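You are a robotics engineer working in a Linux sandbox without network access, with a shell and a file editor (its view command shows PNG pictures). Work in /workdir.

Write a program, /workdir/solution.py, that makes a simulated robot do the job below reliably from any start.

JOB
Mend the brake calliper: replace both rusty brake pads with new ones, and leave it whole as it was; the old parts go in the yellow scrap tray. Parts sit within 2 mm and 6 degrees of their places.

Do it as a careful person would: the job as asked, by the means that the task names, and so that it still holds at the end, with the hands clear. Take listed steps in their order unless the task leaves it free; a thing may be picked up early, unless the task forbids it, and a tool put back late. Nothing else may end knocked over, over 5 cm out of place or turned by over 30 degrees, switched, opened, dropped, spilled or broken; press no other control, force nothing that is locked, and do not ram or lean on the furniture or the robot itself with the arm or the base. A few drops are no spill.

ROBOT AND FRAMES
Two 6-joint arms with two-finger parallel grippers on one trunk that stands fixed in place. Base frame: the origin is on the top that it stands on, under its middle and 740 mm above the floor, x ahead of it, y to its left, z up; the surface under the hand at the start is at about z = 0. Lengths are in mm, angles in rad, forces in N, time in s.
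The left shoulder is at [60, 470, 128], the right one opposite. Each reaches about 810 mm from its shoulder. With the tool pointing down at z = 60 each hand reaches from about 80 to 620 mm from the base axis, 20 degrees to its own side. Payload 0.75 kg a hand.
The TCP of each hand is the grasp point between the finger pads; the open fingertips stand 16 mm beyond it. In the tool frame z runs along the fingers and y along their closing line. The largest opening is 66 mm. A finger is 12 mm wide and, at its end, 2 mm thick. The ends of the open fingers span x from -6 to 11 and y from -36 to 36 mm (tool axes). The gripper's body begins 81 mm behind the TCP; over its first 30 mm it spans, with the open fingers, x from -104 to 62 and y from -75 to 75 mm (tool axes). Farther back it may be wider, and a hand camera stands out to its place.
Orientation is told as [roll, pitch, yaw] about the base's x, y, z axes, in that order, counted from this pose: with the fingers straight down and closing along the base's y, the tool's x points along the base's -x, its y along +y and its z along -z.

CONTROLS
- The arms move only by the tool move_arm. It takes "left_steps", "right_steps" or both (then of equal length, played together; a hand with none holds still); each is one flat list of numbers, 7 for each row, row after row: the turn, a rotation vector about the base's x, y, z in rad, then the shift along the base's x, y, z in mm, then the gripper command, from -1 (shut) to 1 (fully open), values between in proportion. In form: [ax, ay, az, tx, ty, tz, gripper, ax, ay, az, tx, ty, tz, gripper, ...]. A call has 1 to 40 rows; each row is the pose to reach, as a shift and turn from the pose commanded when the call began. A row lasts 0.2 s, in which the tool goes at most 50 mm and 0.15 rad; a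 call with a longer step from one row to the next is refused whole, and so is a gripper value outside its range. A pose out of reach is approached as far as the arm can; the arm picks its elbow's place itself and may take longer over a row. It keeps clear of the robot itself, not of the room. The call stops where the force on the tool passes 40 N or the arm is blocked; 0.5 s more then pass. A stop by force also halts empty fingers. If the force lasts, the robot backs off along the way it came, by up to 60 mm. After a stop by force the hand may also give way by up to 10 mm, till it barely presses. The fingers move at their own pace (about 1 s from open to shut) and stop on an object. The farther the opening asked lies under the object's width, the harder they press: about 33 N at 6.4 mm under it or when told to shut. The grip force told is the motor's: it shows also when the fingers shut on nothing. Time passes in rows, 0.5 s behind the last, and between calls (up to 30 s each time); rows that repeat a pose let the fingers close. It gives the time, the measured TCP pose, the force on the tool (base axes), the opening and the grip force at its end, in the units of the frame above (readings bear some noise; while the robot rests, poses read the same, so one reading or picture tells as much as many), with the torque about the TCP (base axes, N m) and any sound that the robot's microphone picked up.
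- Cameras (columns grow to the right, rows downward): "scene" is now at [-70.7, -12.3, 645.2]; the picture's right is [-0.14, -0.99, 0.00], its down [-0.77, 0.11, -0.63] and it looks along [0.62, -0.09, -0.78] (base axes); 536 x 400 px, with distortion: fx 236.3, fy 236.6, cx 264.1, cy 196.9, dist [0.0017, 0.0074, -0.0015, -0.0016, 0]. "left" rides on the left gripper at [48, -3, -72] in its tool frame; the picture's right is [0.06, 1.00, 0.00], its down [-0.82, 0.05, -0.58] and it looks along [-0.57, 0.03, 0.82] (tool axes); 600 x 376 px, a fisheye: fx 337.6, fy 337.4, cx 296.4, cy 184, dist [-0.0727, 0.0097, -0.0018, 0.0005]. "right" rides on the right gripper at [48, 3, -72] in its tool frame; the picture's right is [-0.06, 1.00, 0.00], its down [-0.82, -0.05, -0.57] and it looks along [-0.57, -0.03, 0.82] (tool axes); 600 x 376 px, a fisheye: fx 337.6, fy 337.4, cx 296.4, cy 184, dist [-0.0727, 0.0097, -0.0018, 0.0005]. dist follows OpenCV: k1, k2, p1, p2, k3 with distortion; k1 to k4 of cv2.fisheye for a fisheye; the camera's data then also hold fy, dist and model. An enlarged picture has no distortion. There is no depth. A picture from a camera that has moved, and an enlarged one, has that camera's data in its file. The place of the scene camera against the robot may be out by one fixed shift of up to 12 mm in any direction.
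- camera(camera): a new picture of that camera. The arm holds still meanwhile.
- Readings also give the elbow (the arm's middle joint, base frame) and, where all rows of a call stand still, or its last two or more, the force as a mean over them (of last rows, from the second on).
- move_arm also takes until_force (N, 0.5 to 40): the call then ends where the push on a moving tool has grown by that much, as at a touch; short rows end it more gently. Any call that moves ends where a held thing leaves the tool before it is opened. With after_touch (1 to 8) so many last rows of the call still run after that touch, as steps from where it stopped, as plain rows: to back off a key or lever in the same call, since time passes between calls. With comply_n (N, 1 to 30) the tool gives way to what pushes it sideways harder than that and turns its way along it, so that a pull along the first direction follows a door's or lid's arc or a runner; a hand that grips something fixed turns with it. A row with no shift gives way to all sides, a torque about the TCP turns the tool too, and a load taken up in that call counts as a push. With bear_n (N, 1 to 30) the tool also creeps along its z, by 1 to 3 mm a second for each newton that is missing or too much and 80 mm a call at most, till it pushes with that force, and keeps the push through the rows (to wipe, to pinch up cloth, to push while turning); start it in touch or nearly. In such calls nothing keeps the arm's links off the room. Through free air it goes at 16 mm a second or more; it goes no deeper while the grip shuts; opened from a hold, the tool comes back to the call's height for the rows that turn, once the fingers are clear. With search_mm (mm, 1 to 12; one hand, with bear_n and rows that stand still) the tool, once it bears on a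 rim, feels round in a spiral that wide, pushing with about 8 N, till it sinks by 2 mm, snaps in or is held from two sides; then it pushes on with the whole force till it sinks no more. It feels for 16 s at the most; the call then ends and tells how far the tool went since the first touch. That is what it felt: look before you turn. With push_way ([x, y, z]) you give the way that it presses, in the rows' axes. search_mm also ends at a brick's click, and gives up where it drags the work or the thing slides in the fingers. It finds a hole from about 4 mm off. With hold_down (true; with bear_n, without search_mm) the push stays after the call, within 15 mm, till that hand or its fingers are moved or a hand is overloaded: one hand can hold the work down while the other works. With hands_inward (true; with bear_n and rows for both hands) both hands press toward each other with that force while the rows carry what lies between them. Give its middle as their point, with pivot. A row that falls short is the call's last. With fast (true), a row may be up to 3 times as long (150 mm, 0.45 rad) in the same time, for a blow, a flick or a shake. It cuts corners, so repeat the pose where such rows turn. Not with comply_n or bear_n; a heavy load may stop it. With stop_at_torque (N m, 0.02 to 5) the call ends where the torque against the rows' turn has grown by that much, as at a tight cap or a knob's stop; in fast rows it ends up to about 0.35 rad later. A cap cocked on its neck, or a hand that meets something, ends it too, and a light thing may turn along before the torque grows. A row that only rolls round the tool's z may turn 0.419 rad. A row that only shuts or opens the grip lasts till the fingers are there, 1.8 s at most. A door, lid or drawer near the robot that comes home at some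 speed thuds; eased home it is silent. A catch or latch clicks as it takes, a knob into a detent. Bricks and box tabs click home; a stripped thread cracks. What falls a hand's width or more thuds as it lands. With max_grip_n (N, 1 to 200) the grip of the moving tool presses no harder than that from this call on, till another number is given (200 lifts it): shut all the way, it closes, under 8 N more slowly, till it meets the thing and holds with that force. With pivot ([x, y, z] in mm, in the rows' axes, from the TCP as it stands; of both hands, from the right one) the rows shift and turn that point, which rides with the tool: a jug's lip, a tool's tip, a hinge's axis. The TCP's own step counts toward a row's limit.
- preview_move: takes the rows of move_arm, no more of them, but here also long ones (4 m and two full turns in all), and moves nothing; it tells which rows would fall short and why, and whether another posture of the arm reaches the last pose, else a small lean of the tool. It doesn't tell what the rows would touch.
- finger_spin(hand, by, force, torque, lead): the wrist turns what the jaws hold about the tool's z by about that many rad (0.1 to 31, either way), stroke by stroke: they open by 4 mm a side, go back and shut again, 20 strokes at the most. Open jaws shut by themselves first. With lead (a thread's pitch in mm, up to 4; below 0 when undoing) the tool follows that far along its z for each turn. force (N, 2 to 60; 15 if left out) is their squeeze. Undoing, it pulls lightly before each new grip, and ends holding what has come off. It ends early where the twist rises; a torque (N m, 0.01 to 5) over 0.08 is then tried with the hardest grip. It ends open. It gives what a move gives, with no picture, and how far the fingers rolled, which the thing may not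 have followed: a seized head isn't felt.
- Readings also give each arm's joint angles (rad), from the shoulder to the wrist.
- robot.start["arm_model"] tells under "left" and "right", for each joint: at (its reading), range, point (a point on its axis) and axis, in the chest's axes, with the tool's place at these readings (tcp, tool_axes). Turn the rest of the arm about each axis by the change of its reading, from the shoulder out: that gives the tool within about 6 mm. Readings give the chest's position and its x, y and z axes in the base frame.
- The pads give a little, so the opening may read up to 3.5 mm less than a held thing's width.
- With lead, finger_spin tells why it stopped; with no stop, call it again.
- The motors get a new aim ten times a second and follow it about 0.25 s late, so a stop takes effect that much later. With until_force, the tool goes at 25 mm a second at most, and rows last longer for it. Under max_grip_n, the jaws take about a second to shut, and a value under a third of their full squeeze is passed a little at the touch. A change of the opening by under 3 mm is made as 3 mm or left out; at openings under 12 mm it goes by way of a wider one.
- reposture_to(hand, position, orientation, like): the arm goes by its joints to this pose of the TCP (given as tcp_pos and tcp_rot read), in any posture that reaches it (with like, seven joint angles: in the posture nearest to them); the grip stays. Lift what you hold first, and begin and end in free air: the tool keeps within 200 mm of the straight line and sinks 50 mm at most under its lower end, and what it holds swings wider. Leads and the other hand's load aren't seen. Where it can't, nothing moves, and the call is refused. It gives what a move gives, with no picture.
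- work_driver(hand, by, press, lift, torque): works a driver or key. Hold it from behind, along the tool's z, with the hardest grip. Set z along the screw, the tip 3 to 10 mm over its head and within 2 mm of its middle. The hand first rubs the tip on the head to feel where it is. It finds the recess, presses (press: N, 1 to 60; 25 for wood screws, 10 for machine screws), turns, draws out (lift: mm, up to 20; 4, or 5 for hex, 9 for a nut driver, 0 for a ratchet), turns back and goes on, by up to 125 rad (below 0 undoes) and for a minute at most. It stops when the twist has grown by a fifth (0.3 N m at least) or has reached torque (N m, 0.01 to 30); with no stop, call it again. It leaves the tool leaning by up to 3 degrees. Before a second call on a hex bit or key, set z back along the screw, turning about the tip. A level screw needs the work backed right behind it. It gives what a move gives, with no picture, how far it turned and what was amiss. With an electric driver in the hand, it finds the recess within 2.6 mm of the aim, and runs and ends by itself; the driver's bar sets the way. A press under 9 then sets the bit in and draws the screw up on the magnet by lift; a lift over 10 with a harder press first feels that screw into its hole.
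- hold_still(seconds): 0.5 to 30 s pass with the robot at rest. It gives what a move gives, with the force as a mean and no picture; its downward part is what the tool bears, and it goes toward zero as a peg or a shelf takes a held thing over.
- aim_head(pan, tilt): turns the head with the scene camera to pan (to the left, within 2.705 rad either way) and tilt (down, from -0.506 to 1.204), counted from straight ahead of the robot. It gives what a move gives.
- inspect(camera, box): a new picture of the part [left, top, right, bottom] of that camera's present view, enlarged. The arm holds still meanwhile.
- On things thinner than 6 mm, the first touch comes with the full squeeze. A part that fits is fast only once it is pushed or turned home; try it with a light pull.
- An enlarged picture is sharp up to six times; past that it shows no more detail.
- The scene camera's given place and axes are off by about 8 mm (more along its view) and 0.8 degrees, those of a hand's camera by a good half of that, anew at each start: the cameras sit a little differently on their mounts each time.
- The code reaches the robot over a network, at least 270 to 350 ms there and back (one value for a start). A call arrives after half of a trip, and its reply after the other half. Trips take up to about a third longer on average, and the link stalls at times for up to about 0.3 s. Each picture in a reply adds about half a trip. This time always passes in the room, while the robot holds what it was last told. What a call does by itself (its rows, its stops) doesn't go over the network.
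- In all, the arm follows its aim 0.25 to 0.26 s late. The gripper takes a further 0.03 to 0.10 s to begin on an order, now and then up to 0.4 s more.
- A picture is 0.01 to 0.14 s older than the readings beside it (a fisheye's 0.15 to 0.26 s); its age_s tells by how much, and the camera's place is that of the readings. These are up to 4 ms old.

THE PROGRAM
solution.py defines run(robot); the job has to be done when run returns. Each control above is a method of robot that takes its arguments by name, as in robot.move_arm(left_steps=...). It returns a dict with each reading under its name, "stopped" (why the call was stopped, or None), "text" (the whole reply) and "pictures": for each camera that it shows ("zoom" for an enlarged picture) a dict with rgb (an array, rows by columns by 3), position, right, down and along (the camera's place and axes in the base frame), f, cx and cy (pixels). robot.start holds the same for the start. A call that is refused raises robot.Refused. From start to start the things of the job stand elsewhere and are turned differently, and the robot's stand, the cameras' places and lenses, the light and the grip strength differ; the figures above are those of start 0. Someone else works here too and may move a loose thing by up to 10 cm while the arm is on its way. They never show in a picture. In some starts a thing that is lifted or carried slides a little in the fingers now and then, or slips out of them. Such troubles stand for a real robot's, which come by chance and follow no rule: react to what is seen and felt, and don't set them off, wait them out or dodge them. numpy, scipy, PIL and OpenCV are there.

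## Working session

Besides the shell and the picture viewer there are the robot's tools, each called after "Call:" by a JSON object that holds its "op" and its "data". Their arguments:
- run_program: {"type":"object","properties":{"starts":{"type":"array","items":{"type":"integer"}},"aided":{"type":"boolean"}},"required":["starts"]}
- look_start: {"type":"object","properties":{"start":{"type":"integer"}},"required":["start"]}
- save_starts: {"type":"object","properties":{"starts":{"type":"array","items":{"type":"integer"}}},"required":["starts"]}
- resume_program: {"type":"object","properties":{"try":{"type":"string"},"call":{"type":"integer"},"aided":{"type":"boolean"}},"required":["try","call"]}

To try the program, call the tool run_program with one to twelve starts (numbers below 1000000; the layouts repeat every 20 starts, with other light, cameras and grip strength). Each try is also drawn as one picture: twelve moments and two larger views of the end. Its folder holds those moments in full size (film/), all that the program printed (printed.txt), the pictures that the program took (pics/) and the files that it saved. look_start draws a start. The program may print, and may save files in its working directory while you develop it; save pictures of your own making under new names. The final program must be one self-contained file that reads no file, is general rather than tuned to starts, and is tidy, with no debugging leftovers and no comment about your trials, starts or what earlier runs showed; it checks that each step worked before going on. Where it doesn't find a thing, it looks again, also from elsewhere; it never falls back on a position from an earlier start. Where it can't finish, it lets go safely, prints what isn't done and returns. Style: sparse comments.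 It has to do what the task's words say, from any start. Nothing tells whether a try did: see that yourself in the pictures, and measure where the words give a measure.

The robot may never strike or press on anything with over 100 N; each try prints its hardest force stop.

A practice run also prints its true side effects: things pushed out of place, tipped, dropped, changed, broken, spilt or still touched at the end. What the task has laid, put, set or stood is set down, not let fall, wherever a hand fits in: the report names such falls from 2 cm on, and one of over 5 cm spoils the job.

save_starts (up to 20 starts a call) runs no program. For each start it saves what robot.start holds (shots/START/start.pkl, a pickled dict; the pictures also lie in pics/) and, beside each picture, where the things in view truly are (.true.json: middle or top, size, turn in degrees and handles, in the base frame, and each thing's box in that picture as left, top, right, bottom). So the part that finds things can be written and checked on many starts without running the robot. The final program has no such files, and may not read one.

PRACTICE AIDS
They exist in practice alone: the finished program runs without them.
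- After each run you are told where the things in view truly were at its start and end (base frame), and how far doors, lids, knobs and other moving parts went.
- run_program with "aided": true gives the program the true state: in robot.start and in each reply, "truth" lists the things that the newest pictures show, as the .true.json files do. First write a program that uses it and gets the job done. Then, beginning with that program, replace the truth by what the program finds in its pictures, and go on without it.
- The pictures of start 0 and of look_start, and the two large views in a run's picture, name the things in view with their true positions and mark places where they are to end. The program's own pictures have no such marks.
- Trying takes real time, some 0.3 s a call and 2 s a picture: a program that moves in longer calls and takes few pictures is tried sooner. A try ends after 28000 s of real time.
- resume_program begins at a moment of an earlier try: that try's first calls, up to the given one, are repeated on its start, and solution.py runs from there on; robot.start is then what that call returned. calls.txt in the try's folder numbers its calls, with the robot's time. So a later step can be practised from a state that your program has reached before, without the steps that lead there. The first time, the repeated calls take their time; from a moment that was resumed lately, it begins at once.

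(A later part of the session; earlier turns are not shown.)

```bash
cd /workdir && cat src/30_vision.py
```

```text
# ---------------------------------------------------------------- vision

def features(rgb, blur=1.0):
    x = np.log(cv2.GaussianBlur(rgb.astype(np.float32), (0, 0), blur) + 10)
    return np.dstack([x[..., 0] - x[..., 1], x[..., 1] - x[..., 2], x.mean(2)])


def likeness(F, colour):
    c = COLOURS[colour]
    return np.exp(-0.5 * np.sum(((F - c[..., :3]) / c[..., 3:]) ** 2, -1))


def sample(image, uv):
    uv = uv.astype(np.float32)
    return cv2.remap(image, uv[..., 0], uv[..., 1], cv2.INTER_LINEAR, borderMode=cv2.BORDER_REPLICATE)


class Picture:
    def __init__(self, data, tint=0.0):
        self.data, self.rgb = data, np.asarray(data['rgb'])
        self.size = np.array(self.rgb.shape[1::-1])
        self.focal = np.array([data['f'], data.get('fy', data['f'])])
        self.centre = np.array([data['cx'], data['cy']])
        axes = np.array([data['right'], data['down'], data['along']]).T
        self.pose = frame(Rotation.from_matrix(axes).as_matrix(), data['position'])
        self.features = features(self.rgb) - np.float32(tint)
        self.aim, self.maps = np.eye(4), {}

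    def map(self, colour):
        if colour not in self.maps:
            self.maps[colour] = np.sqrt(likeness(self.features, colour))
        return self.maps[colour]

    def tint(self):
        """The camera's colour cast, judged by the green bench."""
        bench = self.features[likeness(self.features, GREEN) > 0.3]
        return np.r_[np.median(bench[:, :2], 0) - COLOURS[GREEN, :2], 0] if len(bench) > 2000 else np.zeros(3)

    def project(self, P):
        xy = P[..., :2] / np.maximum(P[..., 2:], 1e-3)
        r = np.maximum(norm(xy, axis=-1, keepdims=True), 1e-9)
        if self.data.get('model') == 'fisheye':
            xy = xy / r * np.arctan(r) * np.polyval(np.r_[self.data['dist'][::-1], 1], np.arctan(r) ** 2)
        elif 'dist' in self.data:
            k1, k2, p1, p2, k3 = self.data['dist']
            xy = xy * (np.polyval([k3, k2, k1, 1], r * r) + 2 * (xy @ [p2, p1])[..., None]) + r * r * [p2, p1]
        return self.centre + self.focal * xy

    def rays(self, uv):
        uv = np.asarray(uv, float)
        xy = (uv - self.centre) / self.focal
        for _ in range(25 if 'dist' in self.data else 0):
            miss = (uv - self.project(np.insert(xy, 2, 1, -1))) / self.focal
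            grow = 1 + 0.5 * np.sum(xy * xy, -1, keepdims=True) if self.data.get('model') == 'fisheye' else 1
            xy = xy + miss * grow
        return unit(np.insert(xy, 2, 1, -1))

    def inside(self, uv, margin=3):
        return np.all((uv > margin) & (uv < self.size - 1 - margin), -1)


def cast(scene, rays):
    """Distance, colour and normal of what each ray meets in a list of (body, pose in the camera's frame)."""
    far, colours, normals = np.full(len(rays), 1e4), np.zeros(len(rays), int), np.zeros((len(rays), 3))
    for body, T in scene:
        R = T[:3, :3]
        t, c, n = body.cast(-R.T @ T[:3, 3], rays @ R)
        k = t < far
        far[k], colours[k], normals[k] = t[k], c[k], n[k] @ R.T
    return far, colours, normals


def outline(body, T, others, count=700, gap=0.25):
    """Points on the body's visible edges, with the way across each and the colours on its two sides."""
    E = body.edges
    front1, front2 = (np.sum(E[:, k:k + 3] * (inv(T)[:3, 3] - E[:, :3]), 1) > 0 for k in (6, 9))
    E = E[(front1 != front2) | (front1 & (np.sum(E[:, 6:9] * E[:, 9:], 1) < 0.8))]
    span = E[:, 3:6] - E[:, :3]
    ends = np.cumsum(norm(span, axis=1))
    at = np.arange(0.2, ends[-1], max(0.5, ends[-1] / count / 2))
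    k = np.searchsorted(ends, at)
    along = unit(span[k])
    P = E[k, 3:6] - along * (ends[k] - at)[:, None]
    Q = apply(T, P)
    across = unit(np.cross(Q, along @ T[:3, :3].T))
    scene = [(body, T), *others]
    (t1, c1, n1), (t2, c2, n2) = (cast(scene, unit(Q + s * gap * across)) for s in (-1, 1))
    distance = norm(Q, axis=1)
    seen = (np.maximum(t1, t2) > distance - 1) & (np.abs(np.minimum(t1, t2) - distance) < 4) & (Q[:, 2] > 20)
    seen &= (c1 != c2) | (np.abs(t1 - t2) > 4) | (np.sum(n1 * n2, 1) < 0.8)
    return P[seen], along[seen], (across @ T[:3, :3])[seen], np.c_[c1, c2][seen]


def match_edges(pic, T, edges, reach):
    """For each model point, the likeliest picture edge within `reach` mm."""
    uv = pic.project(apply(T, edges[0]))
    P, along, across, colours = (e[pic.inside(uv)] for e in edges)
    if len(P) < 12:
        return None
    uv = pic.project(apply(T, P))
    tangent = unit(pic.project(apply(T, P + 0.1 * along)) - uv)
    step = (pic.project(apply(T, P + 0.1 * across)) - uv) * 10
    normal = tangent[:, ::-1] * [-1, 1]
    scale = np.median(np.abs(np.sum(step * normal, 1)))
    normal *= np.sign(np.sum(step * normal, 1))[:, None]
    pixels = max(reach * scale, 2.0)
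    pitch = max(0.5, pixels / 20)
    side = int(np.ceil(2.5 / pitch))
    s = np.arange(-int(pixels / pitch) - side, int(pixels / pitch) + side + 1) * pitch
    line = uv[:, None] + s[:, None] * normal[:, None]
    image = cv2.GaussianBlur(np.sqrt(pic.rgb / np.float32(255)), (0, 0), max(0.8, pitch))
    profile = sum(sample(image, line + k * tangent[:, None]) for k in (-1.5, 0, 1.5)) / 3
    slope = norm(np.gradient(profile, axis=1), axis=2) / min(pitch, 1)
    F = sample(pic.features, line)
    own1, own2 = likeness(F, colours[:, :1]), likeness(F, colours[:, 1:])
    fit1 = np.where(colours[:, :1] == OTHER, 1 - 0.8 * own2, own1)[:, :-2 * side]
    fit2 = np.where(colours[:, 1:] == OTHER, 1 - 0.8 * own1, own2)[:, 2 * side:]
    before, here, after = (slope[:, side + k:len(s) - side + k] for k in (-1, 0, 1))
    s = s[side:-side]
    quality = ((here >= before) & (here > after)) * np.clip(here / 0.04 - 0.15, 0, 1)
    quality = quality * np.sqrt(np.minimum(2 * fit1 + 0.02, 1) * np.minimum(2 * fit2 + 0.02, 1))
    best = np.arange(len(P)), (quality * (1 + 4 * np.minimum(here, 0.1)) * np.exp(-(s / pixels) ** 2)).argmax(1)
    bend = np.minimum(before - 2 * here + after, -1e-6)[best]
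    found = s[best[1]] + pitch * np.clip(0.5 * (before - after)[best] / bend, -0.5, 0.5)
    return P, uv + found[:, None] * normal, normal, quality[best], pixels


def fit(pic, body, T, others=(), reaches=(4, 2.5, 1.5, 0.8, 0.5), spread=(20, 0.2), guess=None):
    """Refine a pose in the camera's frame. Also returns the share of edges found and the pose's covariance."""
    centred = shift(body.middle)
    guess = (T if guess is None else guess) @ centred
    prior = np.repeat(spread, 6 // len(spread)) ** -2.0
    for reach in reaches:
        matched = match_edges(pic, T, outline(body, T, others), reach)
        if matched is None:
            return T, 0.0, np.diag(1 / prior)
        P, target, normal, quality, pixels = matched
        C, P = T @ centred, P - body.middle

        def miss(pose):
            return np.sum((pic.project(apply(pose, P)) - target) * normal, 1)

        for k in range(6):
            r = miss(C)
            J = np.array([(miss(C @ nudge(np.eye(4), d)) - r) / d.sum() for d in np.diag([1e-3] * 3 + [1e-5] * 3)]).T
            width = max(pixels * 0.6 * 0.75 ** k, 0.6)
            w = quality / (1 + (r / width) ** 2) ** 2 / (2 * width) ** 2
            drift = offset(np.eye(4), inv(guess) @ C)
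            covariance = inv(J.T @ (J * w[:, None]) + np.diag(prior))
            C = C @ nudge(np.eye(4), -covariance @ (J.T @ (w * r) + prior * drift))
        T = C @ inv(centred)
        share = np.mean((np.abs(miss(C)) < 0.5 * pixels) & (quality > 0.25))
    return T, share, covariance


def search(pic, body, T, others=(), reach=20, grid=48, steps=33):
    """Slide the model across the picture, by up to `reach` mm, to where its colours agree best."""
    uv = pic.project(apply(T, body.corners))
    middle = apply(T, body.middle)
    lo, hi = uv.min(0) - 0.1 * np.ptp(uv, axis=0).max(), uv.max(0) + 0.1 * np.ptp(uv, axis=0).max()
    lo, hi = np.maximum(lo, 0), np.minimum(hi, pic.size - 1)
    if np.any(hi < lo + 5) or middle[2] < 20:
        return T, 0.0
    uv = np.stack(np.meshgrid(*np.linspace(lo, hi, grid).T), -1).reshape(-1, 2)
    rays = pic.rays(uv)
    far, colours, _ = cast([(body, T)], rays)
    blocked = cast(others, rays)[0] < np.minimum(far, norm(middle))
    on = (colours != OTHER) & ~blocked
    around = (cv2.dilate(on.reshape(grid, grid).astype(np.uint8), np.ones((7, 7))).ravel() > 0) & (far > 1e3) & ~blocked
    if on.sum() < 10:
        return T, 0.0
    steps = np.linspace(-1, 1, steps) * reach * pic.focal[0] / norm(middle)
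    shifts = np.stack(np.meshgrid(steps, steps), -1).reshape(-1, 2)
    score, counted = np.zeros(len(shifts)), 0.0
    for colour in np.unique(colours[on]):
        k = on & (colours == colour)
        weight = np.sqrt(k.sum())
        score += weight * sample(pic.map(colour), shifts[:, None] + uv[k]).mean(1)
        if around.any():
            score -= weight * 0.7 * sample(pic.map(colour), shifts[:, None] + uv[around]).mean(1)
        counted += weight
    score = score / counted - 0.03 * np.sum((shifts / steps[-1]) ** 2, 1)
    start = np.clip(pic.project(middle), 0, pic.size)
    a, b = pic.rays([start, start + shifts[score.argmax()]])
    return turn(np.cross(a, b)) @ T, score.max()


def on_level(pic, directions, height):
    """Where rays of the camera meet a level plane."""
    d = directions @ pic.pose[:3, :3].T
    return pic.pose[:3, 3] + d * (height - pic.pose[2, 3]) / np.minimum(d[..., 2:], -1e-3)


def search_level(pic, body, pose, turns, others=(), reach=20):
    """The best (score, pose) among poses turned about the vertical and shifted along the bench."""
    middle, found = apply(pose, body.middle), []
    for angle in turns:
        turned = shift(middle) @ turn(Z * angle) @ shift(-middle) @ pose
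        T, score = search(pic, body, inv(pic.pose) @ turned, others, reach, grid=32, steps=15)
        found.append((score, shift(on_level(pic, apply(T, body.middle), middle[2]) - middle) @ turned))
    return max(found, key=lambda f: f[0])


def blobs(pic, body, pose, colour, others):
    """The pose, shifted to each place within the arms' range that shows the body's main colour."""
    middle = apply(pose, body.middle)
    size = np.ptp(body.corners, axis=0).max() * pic.focal[0] / pic.pose[2, 3]
    like = cv2.GaussianBlur(pic.map(colour), (0, 0), size / 5)
    peaks = (like == cv2.dilate(like, np.ones((int(size / 2) + 1,) * 2))) & (like > 0.1)
    rays = pic.rays(np.argwhere(peaks)[np.argsort(-like[peaks]), ::-1])
    P = on_level(pic, rays, middle[2])
    wanted = (P[:, 0] > -60) & (P[:, 0] < 560) & (np.abs(P[:, 1]) < 500) & (cast(others, rays)[0] > 5e3)
    return [shift(p - middle) @ pose for p in P[wanted][:8]]
```

```bash
cd /workdir && cat src/40_arm.py src/50_bench.py
```

```text
# ---------------------------------------------------------------- arms

TIP = shift(3.5, 0, 16)
DOWN = frame(np.diag([-1.0, 1, -1]))
DEAD_BAND = np.array([4.5, 10, 6.5, 2, 3, 5.5]) / 1000


class Trouble(Exception):
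    pass


def upright(lean=0.0):
    """Fingers down and closing along x, the hand leaning towards its camera on the -y side."""
    return turn(X * lean) @ turn(Z * np.pi / 2) @ DOWN


class Arm:
    """Poses are those of the fingertips, corrected by the joint offsets learnt from the pictures."""

    def __init__(self, robot, side):
        self.robot, self.side, start = robot, side, robot.start
        model = start['arm_model'][side]
        chest = frame(np.transpose(start['chest axes']), start['chest position'])
        self.joints = [k for k, axis in enumerate(model['axis']) if np.any(axis)]
        self.zero, self.limits, points, axes = (np.array(model[key], float)[self.joints]
                                                for key in ('at', 'range', 'point', 'axis'))
        self.points, self.axes = apply(chest, points), unit(axes @ chest[:3, :3].T)
        self.tool = chest @ frame(Rotation.from_matrix(np.transpose(model['tool_axes'])).as_matrix(), model['tcp'])
        self.bias, self.lag, self.grip = np.zeros(6), np.zeros(6), 1.0
        self.read(start)
        self.lens = Picture(start['pictures'][side])
        self.tint = self.lens.tint()
        self.stated_mount = self.mount = inv(self.forward(self.q)[0]) @ self.lens.pose
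        self.outward = 1 if side == 'left' else -1

    def forward(self, q):
        T, axes, points = np.eye(4), [], []
        for axis, point, R in zip(self.axes, self.points,
                                  Rotation.from_rotvec(self.axes * (q - self.zero)[:, None]).as_matrix()):
            axes.append(T[:3, :3] @ axis)
            points.append(apply(T, point))
            T = T @ frame(R, point - R @ point)
        T = T @ self.tool @ TIP
        return T, np.c_[np.cross(axes, T[:3, 3] - points), axes].T

    def solve(self, goal, q):
        for _ in range(60):
            T, J = self.forward(q)
            step = np.linalg.lstsq(J, offset(T, goal), rcond=None)[0]
            q = q + step * min(1, 0.3 / max(np.abs(step).max(), 1e-9))
            if np.abs(step).max() < 1e-6:
                return q
        return None

    def reaches(self, goal, margin=0.08):
        wrist = apply(goal, [0, 0, -216]) - self.points[1]
        waist = np.arctan2(wrist[1], wrist[0])
        roll = (waist - heading(goal @ DOWN) + np.pi) % (2 * np.pi) - np.pi
        q = self.solve(goal, np.array([-self.outward * waist, 0.3, 1.2, 0, 1.6, -self.outward * roll]))
        return q is not None and q[2] > 0.4 and q[4] > 0.3 and np.all(
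            (q > self.limits[:, 0] + margin) & (q < self.limits[:, 1] - margin))

    def read(self, reply):
        def value(name):
            return reply[f'{self.side}_{name}']
        tcp = frame(Rotation.from_euler('xyz', value('tcp_rot')).as_matrix(), value('tcp_pos')) @ DOWN
        rough = np.array(value('joint angles'))[self.joints]
        fine = self.solve(tcp @ TIP, rough)
        self.q = rough if fine is None else fine
        self.opening, self.force = value('grip_width'), np.array(value('wrist_force'))

    @property
    def pose(self):
        return self.forward(self.q + self.bias)[0]

    def send(self, poses, lags, touching):
        origin = self.forward(self.q + self.lag)[0] @ inv(TIP)
        rows = [np.r_[np.roll(offset(origin, self.forward(q + lag)[0] @ inv(TIP)), 3), self.grip]
                for q, lag in zip(poses, lags)]
        reply = self.robot.move_arm(**{self.side + '_steps': np.ravel(rows).tolist()})
        self.read(reply)
        self.lag = np.zeros(6) if reply['stopped'] else lags[-1] + poses[-1] - self.q
        if not touching:
            self.lag = np.clip(self.lag, -DEAD_BAND, DEAD_BAND)
        return reply['stopped']

    def move(self, *goals, speed=30, touching=False, eager=1.0):
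        """Straight lines through the goals. Each joint's command leads by its friction's dead band."""
        here, q, lag, poses, lags = self.pose, self.q, self.lag, [], []
        for goal in goals:
            d = offset(here, goal)
            count = int(max(norm(d[:3]) / speed, norm(d[3:]) / 0.09, np.abs(lag).max() / 0.04)) + 1
            for k in range(1, count + 1):
                ahead = self.solve(nudge(here, d * k / count), q + self.bias)
                if ahead is None:
                    raise Trouble(f'the {self.side} hand cannot reach {goal[:3, 3].round()}')
                step, q = ahead - self.bias - q, ahead - self.bias
                slack = np.clip(lag, -DEAD_BAND, DEAD_BAND)
                slack += (np.sign(step) * DEAD_BAND - slack) * eager * np.minimum(np.abs(step) / 0.002, 1)
                lag = lag + np.clip(slack - lag, -0.04, 0.04)
                poses.append(q)
                lags.append(lag)
            here = goal
        for k in range(0, len(poses), 40):
            stopped = self.send(poses[k:k + 40], lags[k:k + 40], touching)
            if stopped:
                return stopped
        return None

    def settle(self, goal, within=0.8, point=(0, 0, 0), speed=30):
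        """Move until `point` of the hand is within so many mm of where the goal puts it."""
        for attempt in range(12):
            error = norm(apply(goal, point) - apply(self.pose, point))
            if error < within * (1 + attempt / 12) and norm(offset(self.pose, goal)[3:]) < within / 50:
                return None
            stopped = self.move(goal, speed=speed, eager=max(1 - 0.2 * attempt, 0.4))
            if stopped:
                return stopped
        return None

    def open(self, width):
        self.grip = width / 33 - 1
        self.read(self.robot.move_arm(**{self.side + '_steps': ([0.0] * 6 + [self.grip]) * 2}))

    def camera(self, bias):
        return self.forward(self.q + bias)[0] @ self.mount

    def look(self, points):
        """An enlarged picture of the given places."""
        uv = self.lens.project(apply(inv(self.camera(self.bias)), points))
        half = np.clip(np.ptp(uv, axis=0).max() / 2, 60, self.lens.size[1] / 2)
        middle = np.clip((uv.min(0) + uv.max(0)) / 2, half, self.lens.size - half)
        reply = self.robot.inspect(camera=self.side, box=[int(v) for v in (*(middle - half), *(middle + half))])
        pic = Picture(reply['pictures']['zoom'], self.tint)
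        pic.aim = inv(self.forward(self.q)[0] @ self.stated_mount) @ pic.pose
        pic.pose = self.camera(self.bias) @ pic.aim
        return pic

    def calibrate(self):
        """Find the camera's true place on the hand from its view of the fingertips."""
        pic = self.look(apply(self.pose, box(-15, 15, -35, 35, -20, 10)))
        fingers, stated = finger_model(self.opening), inv(pic.pose) @ self.pose
        T = search(pic, fingers, stated, reach=14)[0]
        T = frame(stated[:3, :3], apply(T, fingers.middle) - stated[:3, :3] @ fingers.middle)
        T, share, _ = fit(pic, fingers, T, reaches=(8, 6, 4, 2.5, 1.5, 0.8, 0.5), spread=(10, 0.004), guess=stated)
        if share > 0.55:
            self.mount = inv(pic.aim @ T)
        return share > 0.55


# ---------------------------------------------------------------- what is where

class Thing:
    def __init__(self, name, body, colour, on=None, at=None):
        self.name, self.body, self.colour, self.on, self.at = name, body, colour, on, at

    @property
    def known(self):
        return self.on.known if isinstance(self.on, Thing) else self.at is not None

    @property
    def pose(self):
        return self.at if self.on is None else self.on.pose @ self.at

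    def put(self, on, pose):
        self.on, self.at = on, pose if on is None else inv(on.pose) @ pose

    def corners(self):
        return apply(self.pose, self.body.corners)


class Bench:
    """Keeps the things' places and the arms' joint offsets in one Kalman filter."""

    def __init__(self, robot):
        self.robot = robot
        self.left, self.right = Arm(robot, 'left'), Arm(robot, 'right')
        self.tray, self.calliper = Thing('scrap tray', TRAY, YELLOW), Thing('calliper', CALLIPER, GOLD)
        self.stand, self.rest = Thing('pad stand', STAND, WOOD), Thing('pin rest', REST, WOOD)
        self.pin = Thing('pad pin', PIN, STEEL, self.calliper, PIN_SEAT)
        self.old = [Thing('rusty pad', OLD_PAD, RUST, self.calliper, T) for T in PAD_SEATS]
        self.new = [Thing('new pad', NEW_PAD, RED, self.stand, T) for T in STAND_SLOTS]
        self.fixtures = [self.tray, self.calliper, self.stand, self.rest]
        self.things = [*self.fixtures, self.pin, *self.old, *self.new]
        self.slots = {item: slice(6 * k, 6 * k + 6) for k, item in enumerate([self.left, self.right, *self.fixtures])}
        self.covariance = np.diag(np.r_[np.tile(rad([1, 1, 1, 2.5, 2.5, 2.5]), 2), np.zeros(24)] ** 2)
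        self.last_seen_from = {arm: arm.q for arm in (self.left, self.right)}
        self.overview = Picture(robot.start['pictures']['scene'])
        self.tint = self.overview.tint()

    def scene(self, pic, without=(), arm=None):
        bodies = [(t.body, t.pose) for t in self.things if t.known and t not in without]
        if arm is not None:
            bodies.append((finger_model(arm.opening), arm.pose))
        return [(body, inv(pic.pose) @ pose) for body, pose in bodies]

    def whole(self, thing):
        """The thing and what it carries, as a list and as one body."""
        parts = [t for t in self.things if t.on is thing]
        solids = [(apply(t.at, points), colour) for t in parts for points, colour in t.body.shape]
        return [thing, *parts], Body(thing.body.shape + solids) if parts and thing is self.stand else thing.body

    def forget(self, thing, pose, spread=15):
        thing.put(None, pose)
        if thing in self.slots:
            k = self.slots[thing]
            self.covariance[k], self.covariance[:, k] = 0, 0
            self.covariance[k, k] = np.diag([spread, spread, 1.5, 0.002, 0.002, 0.15]) ** 2

    def spot(self, thing, overview, lying=(np.eye(4),)):
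        """Find a thing on the bench with the head camera."""
        group, body = self.whole(thing)
        others = self.scene(overview, group)
        found = [search_level(overview, body, pose, rad(np.arange(0, 360, 30)), others)
                 for T in lying for pose in blobs(overview, body, T, thing.colour, others)]
        for score, pose in sorted(found, key=lambda f: -f[0])[:3]:
            uv = overview.project(apply(inv(overview.pose) @ pose, body.corners))
            half = np.maximum((0.8 * np.ptp(uv, axis=0) / overview.size).max(), 1 / 12) * overview.size
            middle = np.clip(uv.mean(0), half, overview.size - half)
            reply = self.robot.inspect(camera='scene', box=[int(v) for v in (*(middle - half), *(middle + half))])
            pic = Picture(reply['pictures']['zoom'], self.tint)
            others, fits = self.scene(pic, group), []
            for quarter in range(4):
                score, T = search_level(pic, body, pose, rad(np.arange(-40, 41, 10) + 90 * quarter), others, 14)
                T, share, _ = fit(pic, body, inv(pic.pose) @ T, others, (8, 6, 4, 2.5, 1.5), (15, 0.05))
                fits.append((share + score, share, pic.pose @ T))
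            _, share, T = max(fits, key=lambda f: f[0])
            if share > 0.55:
                middle = apply(pose, body.middle)
                level = turn(Z * heading(T @ inv(pose))) @ frame(pose[:3, :3]) @ shift(-body.middle)
                self.forget(thing, shift(on_level(pic, apply(inv(pic.pose) @ T, body.middle), middle[2])) @ level)
                return True
        return False

    def update(self, arm, pic, thing, seen, noise):
        a, t = self.slots[arm], self.slots[thing]
        self.covariance[a, a] += np.diag((0.006 * (arm.q - self.last_seen_from[arm])) ** 2 + 0.001 ** 2)
        self.last_seen_from[arm] = arm.q

        def miss(x):
            expected = inv(arm.camera(arm.bias + x[a]) @ pic.aim) @ nudge(thing.pose, x[t])
            return offset(np.eye(4), inv(expected @ centred) @ seen @ centred)

        centred = shift(self.whole(thing)[1].middle)
        x, noise = np.zeros(len(self.covariance)), 4 * noise + np.diag(np.repeat([0.2, 0.003], 3) ** 2)
        for _ in range(2):
            r, H = miss(x), np.zeros((6, len(x)))
            for k in np.r_[a, t]:
                H[:, k] = (r - miss(x + 1e-5 * np.eye(len(x))[k])) / 1e-5
            gain = self.covariance @ H.T @ inv(H @ self.covariance @ H.T + noise)
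            x = gain @ (r + H @ x)
        self.covariance -= gain @ H @ self.covariance
        for item, k in self.slots.items():
            if isinstance(item, Arm):
                item.bias = item.bias + x[k]
            elif item.known:
                item.at = nudge(item.at, x[k])
        pic.pose = arm.camera(arm.bias) @ pic.aim

    def track(self, arm, pic, thing):
        """Refit a fixture in a hand's picture; False if it isn't about where it was."""
        group, body = self.whole(thing)
        others = self.scene(pic, group if body is not thing.body else [thing], arm)
        expected = inv(pic.pose) @ thing.pose
        T, share, noise = fit(pic, body, expected, others, (3, 2, 1.2, 0.7, 0.5), (5, 0.04))
        if share < 0.6:
            wide = search(pic, body, expected, others, 25)[0]
            wide = fit(pic, body, wide, others, (10, 7, 5, 3, 2, 1.2, 0.7, 0.5), (15, 0.08))
            T, share, noise = max((T, share, noise), wide, key=lambda f: f[1])
        if share < 0.4:
            return False
        if thing is not self.calliper and norm(offset(expected, T)[:3]) > 4:
            self.forget(thing, thing.pose)
        self.update(arm, pic, thing, T, noise)
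        return True

    def measure(self, arm, pic, part, spread=(3, 0.05), reaches=(3, 2, 1.2, 0.7, 0.5)):
        """Refit a pad or the pin; False if it isn't about where it was."""
        T, share, _ = fit(pic, part.body, inv(pic.pose) @ part.pose, self.scene(pic, [part], arm), reaches, spread)
        if share > 0.45:
            part.put(part.on, pic.pose @ T)
        return share > 0.45
```

```bash
cd /workdir && cat src/60_job.py dev/debug.py dev/show.py dev/build.py
```

```text
# ---------------------------------------------------------------- the job

CLEAR = 140
PIN_GRIP = shift(0, -10, -4.7)
EAR_GRIP = shift(0, 1.8, 37)


def raised(pose, height):
    return shift(Z * height) @ pose


class Job(Bench):
    def park(self, arm):
        self.fly(arm, shift(260, 430 * arm.outward, 200) @ turn(Z * np.pi * (arm is self.left)) @ upright())

    def fly(self, arm, goal):
        here = arm.pose
        way = [raised(T, CLEAR - T[2, 3]) for T in (here, goal) if T[2, 3] < CLEAR]
        if norm(offset(here, goal)[:2]) < 25:
            way = []
        if arm.move(*way, goal):
            raise Trouble(f'the {arm.side} hand met something on its way')

    def find(self, thing):
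        for attempt in range(2):
            if self.spot(thing, Picture(self.robot.camera(camera='scene')['pictures']['scene'], self.tint)):
                return
        raise Trouble(f'the {thing.name} was not found')

    def observe(self, arm, fixture, *parts, **how):
        pic = arm.look(np.vstack([t.corners() for t in (fixture, *parts)]))
        found = [self.track(arm, pic, fixture)]
        for part in parts:
            found.append(self.measure(arm, arm.look(part.corners()) if part is self.pin else pic, part, **how))
        return all(found)

    def line_up(self, arm, goal, fixture, *parts, within=0.8, point=(0, 0, 0)):
        for _ in range(5):
            arm.settle(goal(), within, point)
            self.observe(arm, fixture, *parts)
            if norm(apply(goal(), point) - apply(arm.pose, point)) < 1.5 * within:
                return

    def lean_for(self, arm, places, leans):
        for lean in rad(leans):
            if all(arm.reaches(T @ upright(lean)) for T in places):
                return upright(lean)
        raise Trouble(f'the work is out of the {arm.side} hand\'s reach')

    def grasp(self, arm, part, goal, opening):
        fixture = part.on
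        arm.grip = opening / 33 - 1
        self.fly(arm, raised(goal(), 50))
        self.line_up(arm, lambda: raised(goal(), 50), fixture, part, within=6)
        self.line_up(arm, lambda: raised(goal(), 22), fixture, part, within=1.5)
        self.line_up(arm, goal, fixture, part)
        pose = part.pose
        arm.open(0)
        part.put(arm, pose)
        self.observe(arm, fixture, part)

    def pull_pin(self):
        arm, seat = self.right, self.calliper.pose @ PIN_SEAT @ PIN_GRIP
        hold = self.lean_for(arm, [seat, raised(seat, 65), self.rest.pose @ PIN_ON_REST @ PIN_GRIP], (10, 5, 15, 20, 25))
        self.grasp(arm, self.pin, lambda: self.calliper.pose @ PIN_SEAT @ PIN_GRIP @ hold, 26)
        start = arm.pose
        for d in (30, 60):
            arm.move(shift(self.calliper.pose[:3, 1] * -d) @ start, speed=4, touching=True)
            self.observe(arm, self.calliper, self.pin)

    def lay_pin(self):
        arm, pin = self.right, self.pin

        def goal(height):
            return raised(self.rest.pose @ PIN_ON_REST @ turn(Y * 0.1) @ inv(pin.at), height)
        self.fly(arm, goal(60))
        self.line_up(arm, lambda: goal(60), self.rest, pin, within=6)
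        self.line_up(arm, lambda: goal(12), self.rest, pin, within=1.5)
        self.line_up(arm, lambda: goal(0.5), self.rest, pin)
        pose = pin.pose
        arm.open(24)
        pin.put(self.rest, pose @ shift(2.8, 0, -0.7) @ turn(Y * (np.pi / 6 - 0.1)))
        arm.move(raised(arm.pose, 30))
        self.observe(arm, self.rest, pin, spread=(4, 0.4))

    def take_out(self, pad):
        arm = self.left

        def ear():
            return shift(apply(pad.pose @ EAR_GRIP, [0, 0, 0])) @ frame(self.calliper.pose[:3, :3]) @ HALF_TURN
        hold = self.lean_for(arm, [ear(), raised(ear(), 65)], (10, 15, 20, 25, 30))
        self.grasp(arm, pad, lambda: ear() @ hold, 32)
        start = arm.pose
        for d in (10, 30, 62):
            arm.move(raised(start, d), speed=5, touching=True)
            self.observe(arm, self.calliper, pad)

    def scrap(self, pad, place):
        arm = self.left
        side = np.sign(pad.pose[1, 1])
        back = np.eye(4) if side > 0 else HALF_TURN
        if self.tray.pose[1, 1] < 0:
            self.forget(self.tray, self.tray.pose @ HALF_TURN)

        def goal(height, tilt):
            return self.tray.pose @ shift(0, place, 4 + height) @ turn(X * tilt) @ back @ inv(pad.at)
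        self.fly(arm, goal(70, 0))
        self.line_up(arm, lambda: goal(70, 0), self.tray, pad, within=8)
        self.line_up(arm, lambda: goal(30, 0.7), self.tray, pad, within=4)
        arm.settle(goal(6, 0.7), 2)
        pose = pad.pose
        arm.open(34)
        pad.put(self.tray, pose)
        arm.move(raised(arm.pose, 60))
        self.observe(arm, self.tray)

    def fit_pad(self, pad, seat):
        arm = self.right
        flip = seat @ inv(PAD_SEATS[0])
        if self.stand.pose[1, 1] < 0:
            self.forget(self.stand, self.stand.pose @ HALF_TURN)

        def ear():
            return shift(apply(pad.pose @ EAR_GRIP, [0, 0, 0])) @ frame(self.stand.pose[:3, :3])
        over = shift(apply(self.calliper.pose @ seat @ EAR_GRIP, [0, 0, 0])) @ frame(self.calliper.pose[:3, :3])
        hold = self.lean_for(arm, [ear(), raised(over, 65)], (10, 15, 20, 25, 30))
        self.grasp(arm, pad, lambda: ear() @ hold, 32)
        arm.move(raised(arm.pose, 30), speed=5)
        self.observe(arm, self.stand, pad)

        def goal(y, z):
            return self.calliper.pose @ flip @ shift(0, y, z) @ inv(pad.at)
        self.fly(arm, goal(-9, 100))
        for y, z, within in ((-9, 100, 2), (-10.5, 70, 0.8), (-10.8, 55, 1.2)):
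            self.line_up(arm, lambda: goal(y, z), self.calliper, pad, within=within, point=pad.at[:3, 3])
        arm.move(goal(-10.6, 38), speed=4, touching=True)
        self.observe(arm, self.calliper, pad)
        pose = pad.pose
        arm.open(30)
        pad.put(self.calliper, pose)
        arm.move(raised(arm.pose, 30), speed=8)
        self.observe(arm, self.calliper, pad)

    def fit_pin(self):
        arm, pin = self.right, self.pin
        seat = self.calliper.pose @ PIN_SEAT @ PIN_GRIP

        def head():
            return shift(apply(pin.pose, [0, 0, 0])) @ turn(Z * np.arctan2(-pin.pose[0, 1], pin.pose[1, 1])) @ PIN_GRIP
        hold = self.lean_for(arm, [seat, raised(seat, 65), head()], (10, 5, 15, 20, 25))
        self.grasp(arm, pin, lambda: head() @ hold, 24)
        arm.move(raised(arm.pose, 20), speed=8)
        self.observe(arm, self.rest, pin)

        def goal(out, up=0):
            return self.calliper.pose @ PIN_SEAT @ shift(0, -out, up) @ inv(pin.at)
        self.fly(arm, goal(62, 20))
        for out, within in ((60, 2), (51, 0.6)):
            self.line_up(arm, lambda: goal(out), self.calliper, pin, within=within, point=apply(pin.at, [0, 47, 0]))
        for out in (40, 30, 20, 10, 0, -8, -16):
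            arm.move(goal(out), speed=3, touching=True)
            self.observe(arm, self.calliper, pin)
        arm.move(arm.pose, touching=True)
        pose = pin.pose
        arm.open(26)
        pin.put(self.calliper, pose)
        arm.move(raised(arm.pose, 40), speed=8)
        self.observe(arm, self.calliper, pin, *self.new)

    def mend(self):
        for arm in (self.left, self.right):
            arm.grip = 0.0
            self.park(arm)
            arm.calibrate()
        for thing in self.fixtures:
            self.find(thing)
        self.pull_pin()
        self.lay_pin()
        self.park(self.right)
        for pad, place in zip(self.old[::-1], (-10, 55)):
            self.take_out(pad)
            self.scrap(pad, place)
        self.park(self.left)
        for pad, seat in zip(self.new[::-1], PAD_SEATS[::-1]):
            self.fit_pad(pad, seat)
        self.fit_pin()
        self.park(self.right)


def run(robot):
    try:
        Job(robot).mend()
    except Trouble as trouble:
        print('Not done:', trouble)


# ================= DEBUG
import pickle, sys, traceback, time
np.set_printoptions(linewidth=200, suppress=True, precision=1)
_LOG = []; _FITS = []; _N = [0]
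class _R:
    def __init__(s, r): s._r = r; s.start = r.start; s.Refused = r.Refused
    def __getattr__(s, n):
        def call(**k):
            r = getattr(s._r, n)(**k); _N[0] += 1
            _LOG.append((n, k, r))
            if r.get('stopped'): print('   STOPPED', _N[0], n, r['stopped'])
            if 'heard' in r: print('   SOUND', _N[0], r['heard'])
            return r
        return call
def _rel(T):
    return f'{T[:3,3]} {np.degrees(rotvec(T))}'
_fit = fit
def fit(pic, body, T, others=(), *a, **k):
    out = _fit(pic, body, T, others, *a, **k); _FITS.append((_N[0], sys._getframe(1).f_code.co_name, body, T, list(others), out, pic.pose.copy())); return out
def _wrap(cls, name, after=None, before=None):
    f = getattr(cls, name, None)
    if f is None: return
    def g(s, *a, **k):
        if before: before(s, *a, **k)
        r = f(s, *a, **k)
        if after: after(s, r, *a, **k)
        return r
    setattr(cls, name, g)
def _share(): return ' '.join(f'{f[5][1]:.2f}' for f in _FITS[-2:] if f[0] == _N[0])
_fix = [None]
def _t(s, r, arm, pic, thing, *a, **k):
    _fix[0] = thing
    print(f' {_N[0]} {arm.side[0]} {thing.name} {r} {_share()} tip {(inv(thing.pose)@arm.pose)[:3,3]} F {arm.force} w {arm.opening} lag {arm.lag*1e3}')
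_wrap(Bench, 'track', _t)
_wrap(Bench, 'measure', lambda s, r, arm, pic, p, *a, **k: print(f'      {p.name} {r} {_FITS[-1][5][1]:.2f} at {_rel(inv(_fix[0].pose)@p.pose)}' + (f' in hand {_rel(inv(upright()@inv(p.at))if 0 else upright()@p.at)}' if p.on is arm else '')))
_wrap(Bench, 'spot', lambda s, r, t, *a, **k: print(f' {_N[0]} spot', t.name, r, _rel(t.pose) if r else '', [round(float(f[5][1]), 2) for f in _FITS if f[0] == _N[0]]))
_wrap(Arm, 'calibrate', lambda s, r: print(f' {_N[0]} calibrate', r, _share(), _rel(inv(s.stated_mount) @ s.mount)))
for _n in 'pull_pin lay_pin take_out scrap fit_pad fit_pin press_pin rescue check'.split():
    _wrap(Job, _n, before=lambda s, *a, _n=_n, **k: print('==', _n, _N[0]))
_init = Trouble.__init__
def _ti(s, *a): _init(s, *a); print('   TROUBLE', _N[0], *a)
Trouble.__init__ = _ti
_run = run
def run(robot):
    try: _run(_R(robot))
    except Exception: traceback.print_exc(file=sys.stdout)
    print('calls', _N[0], 'pictures', sum(n in ('inspect', 'camera') for n, _, _ in _LOG))
    def plain(b): return dict(vars(b))
    cache = {}
    P = lambda b: cache.setdefault(id(b), plain(b))
    for n, k, r in _LOG:
        for p in r.get('pictures', {}).values(): p['rgb'] = cv2.imencode('.jpg', np.asarray(p['rgb']), [cv2.IMWRITE_JPEG_QUALITY, 97, cv2.IMWRITE_JPEG_SAMPLING_FACTOR, cv2.IMWRITE_JPEG_SAMPLING_FACTOR_444])[1]
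    pickle.dump(dict(start=robot.start, log=_LOG, fits=[(n, w, P(b), T, [(P(o), U) for o, U in oth], out, pp) for n, w, b, T, oth, out, pp in _FITS]), open('log.pkl', 'wb'))
"""show.py run cols scale call[,call...]  (suffix r = raw)"""
from S import *
def load(run):
    run=glob.glob(f'runs/{run}*')[0]; return pickle.load(open(run+'/log.pkl','rb'))
def B(d): b=Body.__new__(Body); b.__dict__.update(d); return b
def getpic(D,n):
    p=dict(list(D['log'][n-1][2]['pictures'].values())[0]); p['rgb']=cv2.imdecode(p['rgb'],1)
    cam=D['log'][n-1][1]['camera']; return Picture(p,Picture(D['start']['pictures'][cam]).tint())
if __name__=='__main__':
    D=load(sys.argv[1]); ims=[]
    for a in sys.argv[4].split(','):
        n=int(a.rstrip('r')); pic=getpic(D,n); im=(255*(pic.rgb/255.)**0.8).astype(np.uint8)
        fs=[f for f in D['fits'] if f[0]==n]; best={}
        for f in fs:
            k=(f[1],id(f[2]),round(f[3][0,3]/12) if f[1]=='measure' else 0)
            if k not in best or f[5][1]>best[k][5][1]: best[k]=f
        if not a.endswith('r'):
          for k,f in enumerate(best.values()):
            T=f[5][0];P=outline(B(f[2]),T,[(B(o),U) for o,U in f[4]],600)[0]
            for u,v in pic.project(apply(T,P)): cv2.circle(im,(int(u*8),int(v*8)),6,[(0,255,255),(255,0,255),(0,255,0),(255,255,0)][k%4],-1,cv2.LINE_AA,3)
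        s=float(sys.argv[3]); im=cv2.resize(im,None,fx=s,fy=s,interpolation=cv2.INTER_AREA); cv2.putText(im,a,(3,14),0,0.5,(255,255,255)); ims.append(im)
    tile(ims,int(sys.argv[2]))
import glob,sys
s=''.join(open(f).read() for f in sorted(glob.glob('/workdir/src/*.py')))
if 'clean' not in sys.argv: s+=open('/workdir/dev/debug.py').read()
open('/workdir/solution.py','w').write(s)
compile(s,'solution.py','exec'); print(len(s.splitlines()),'lines')
```

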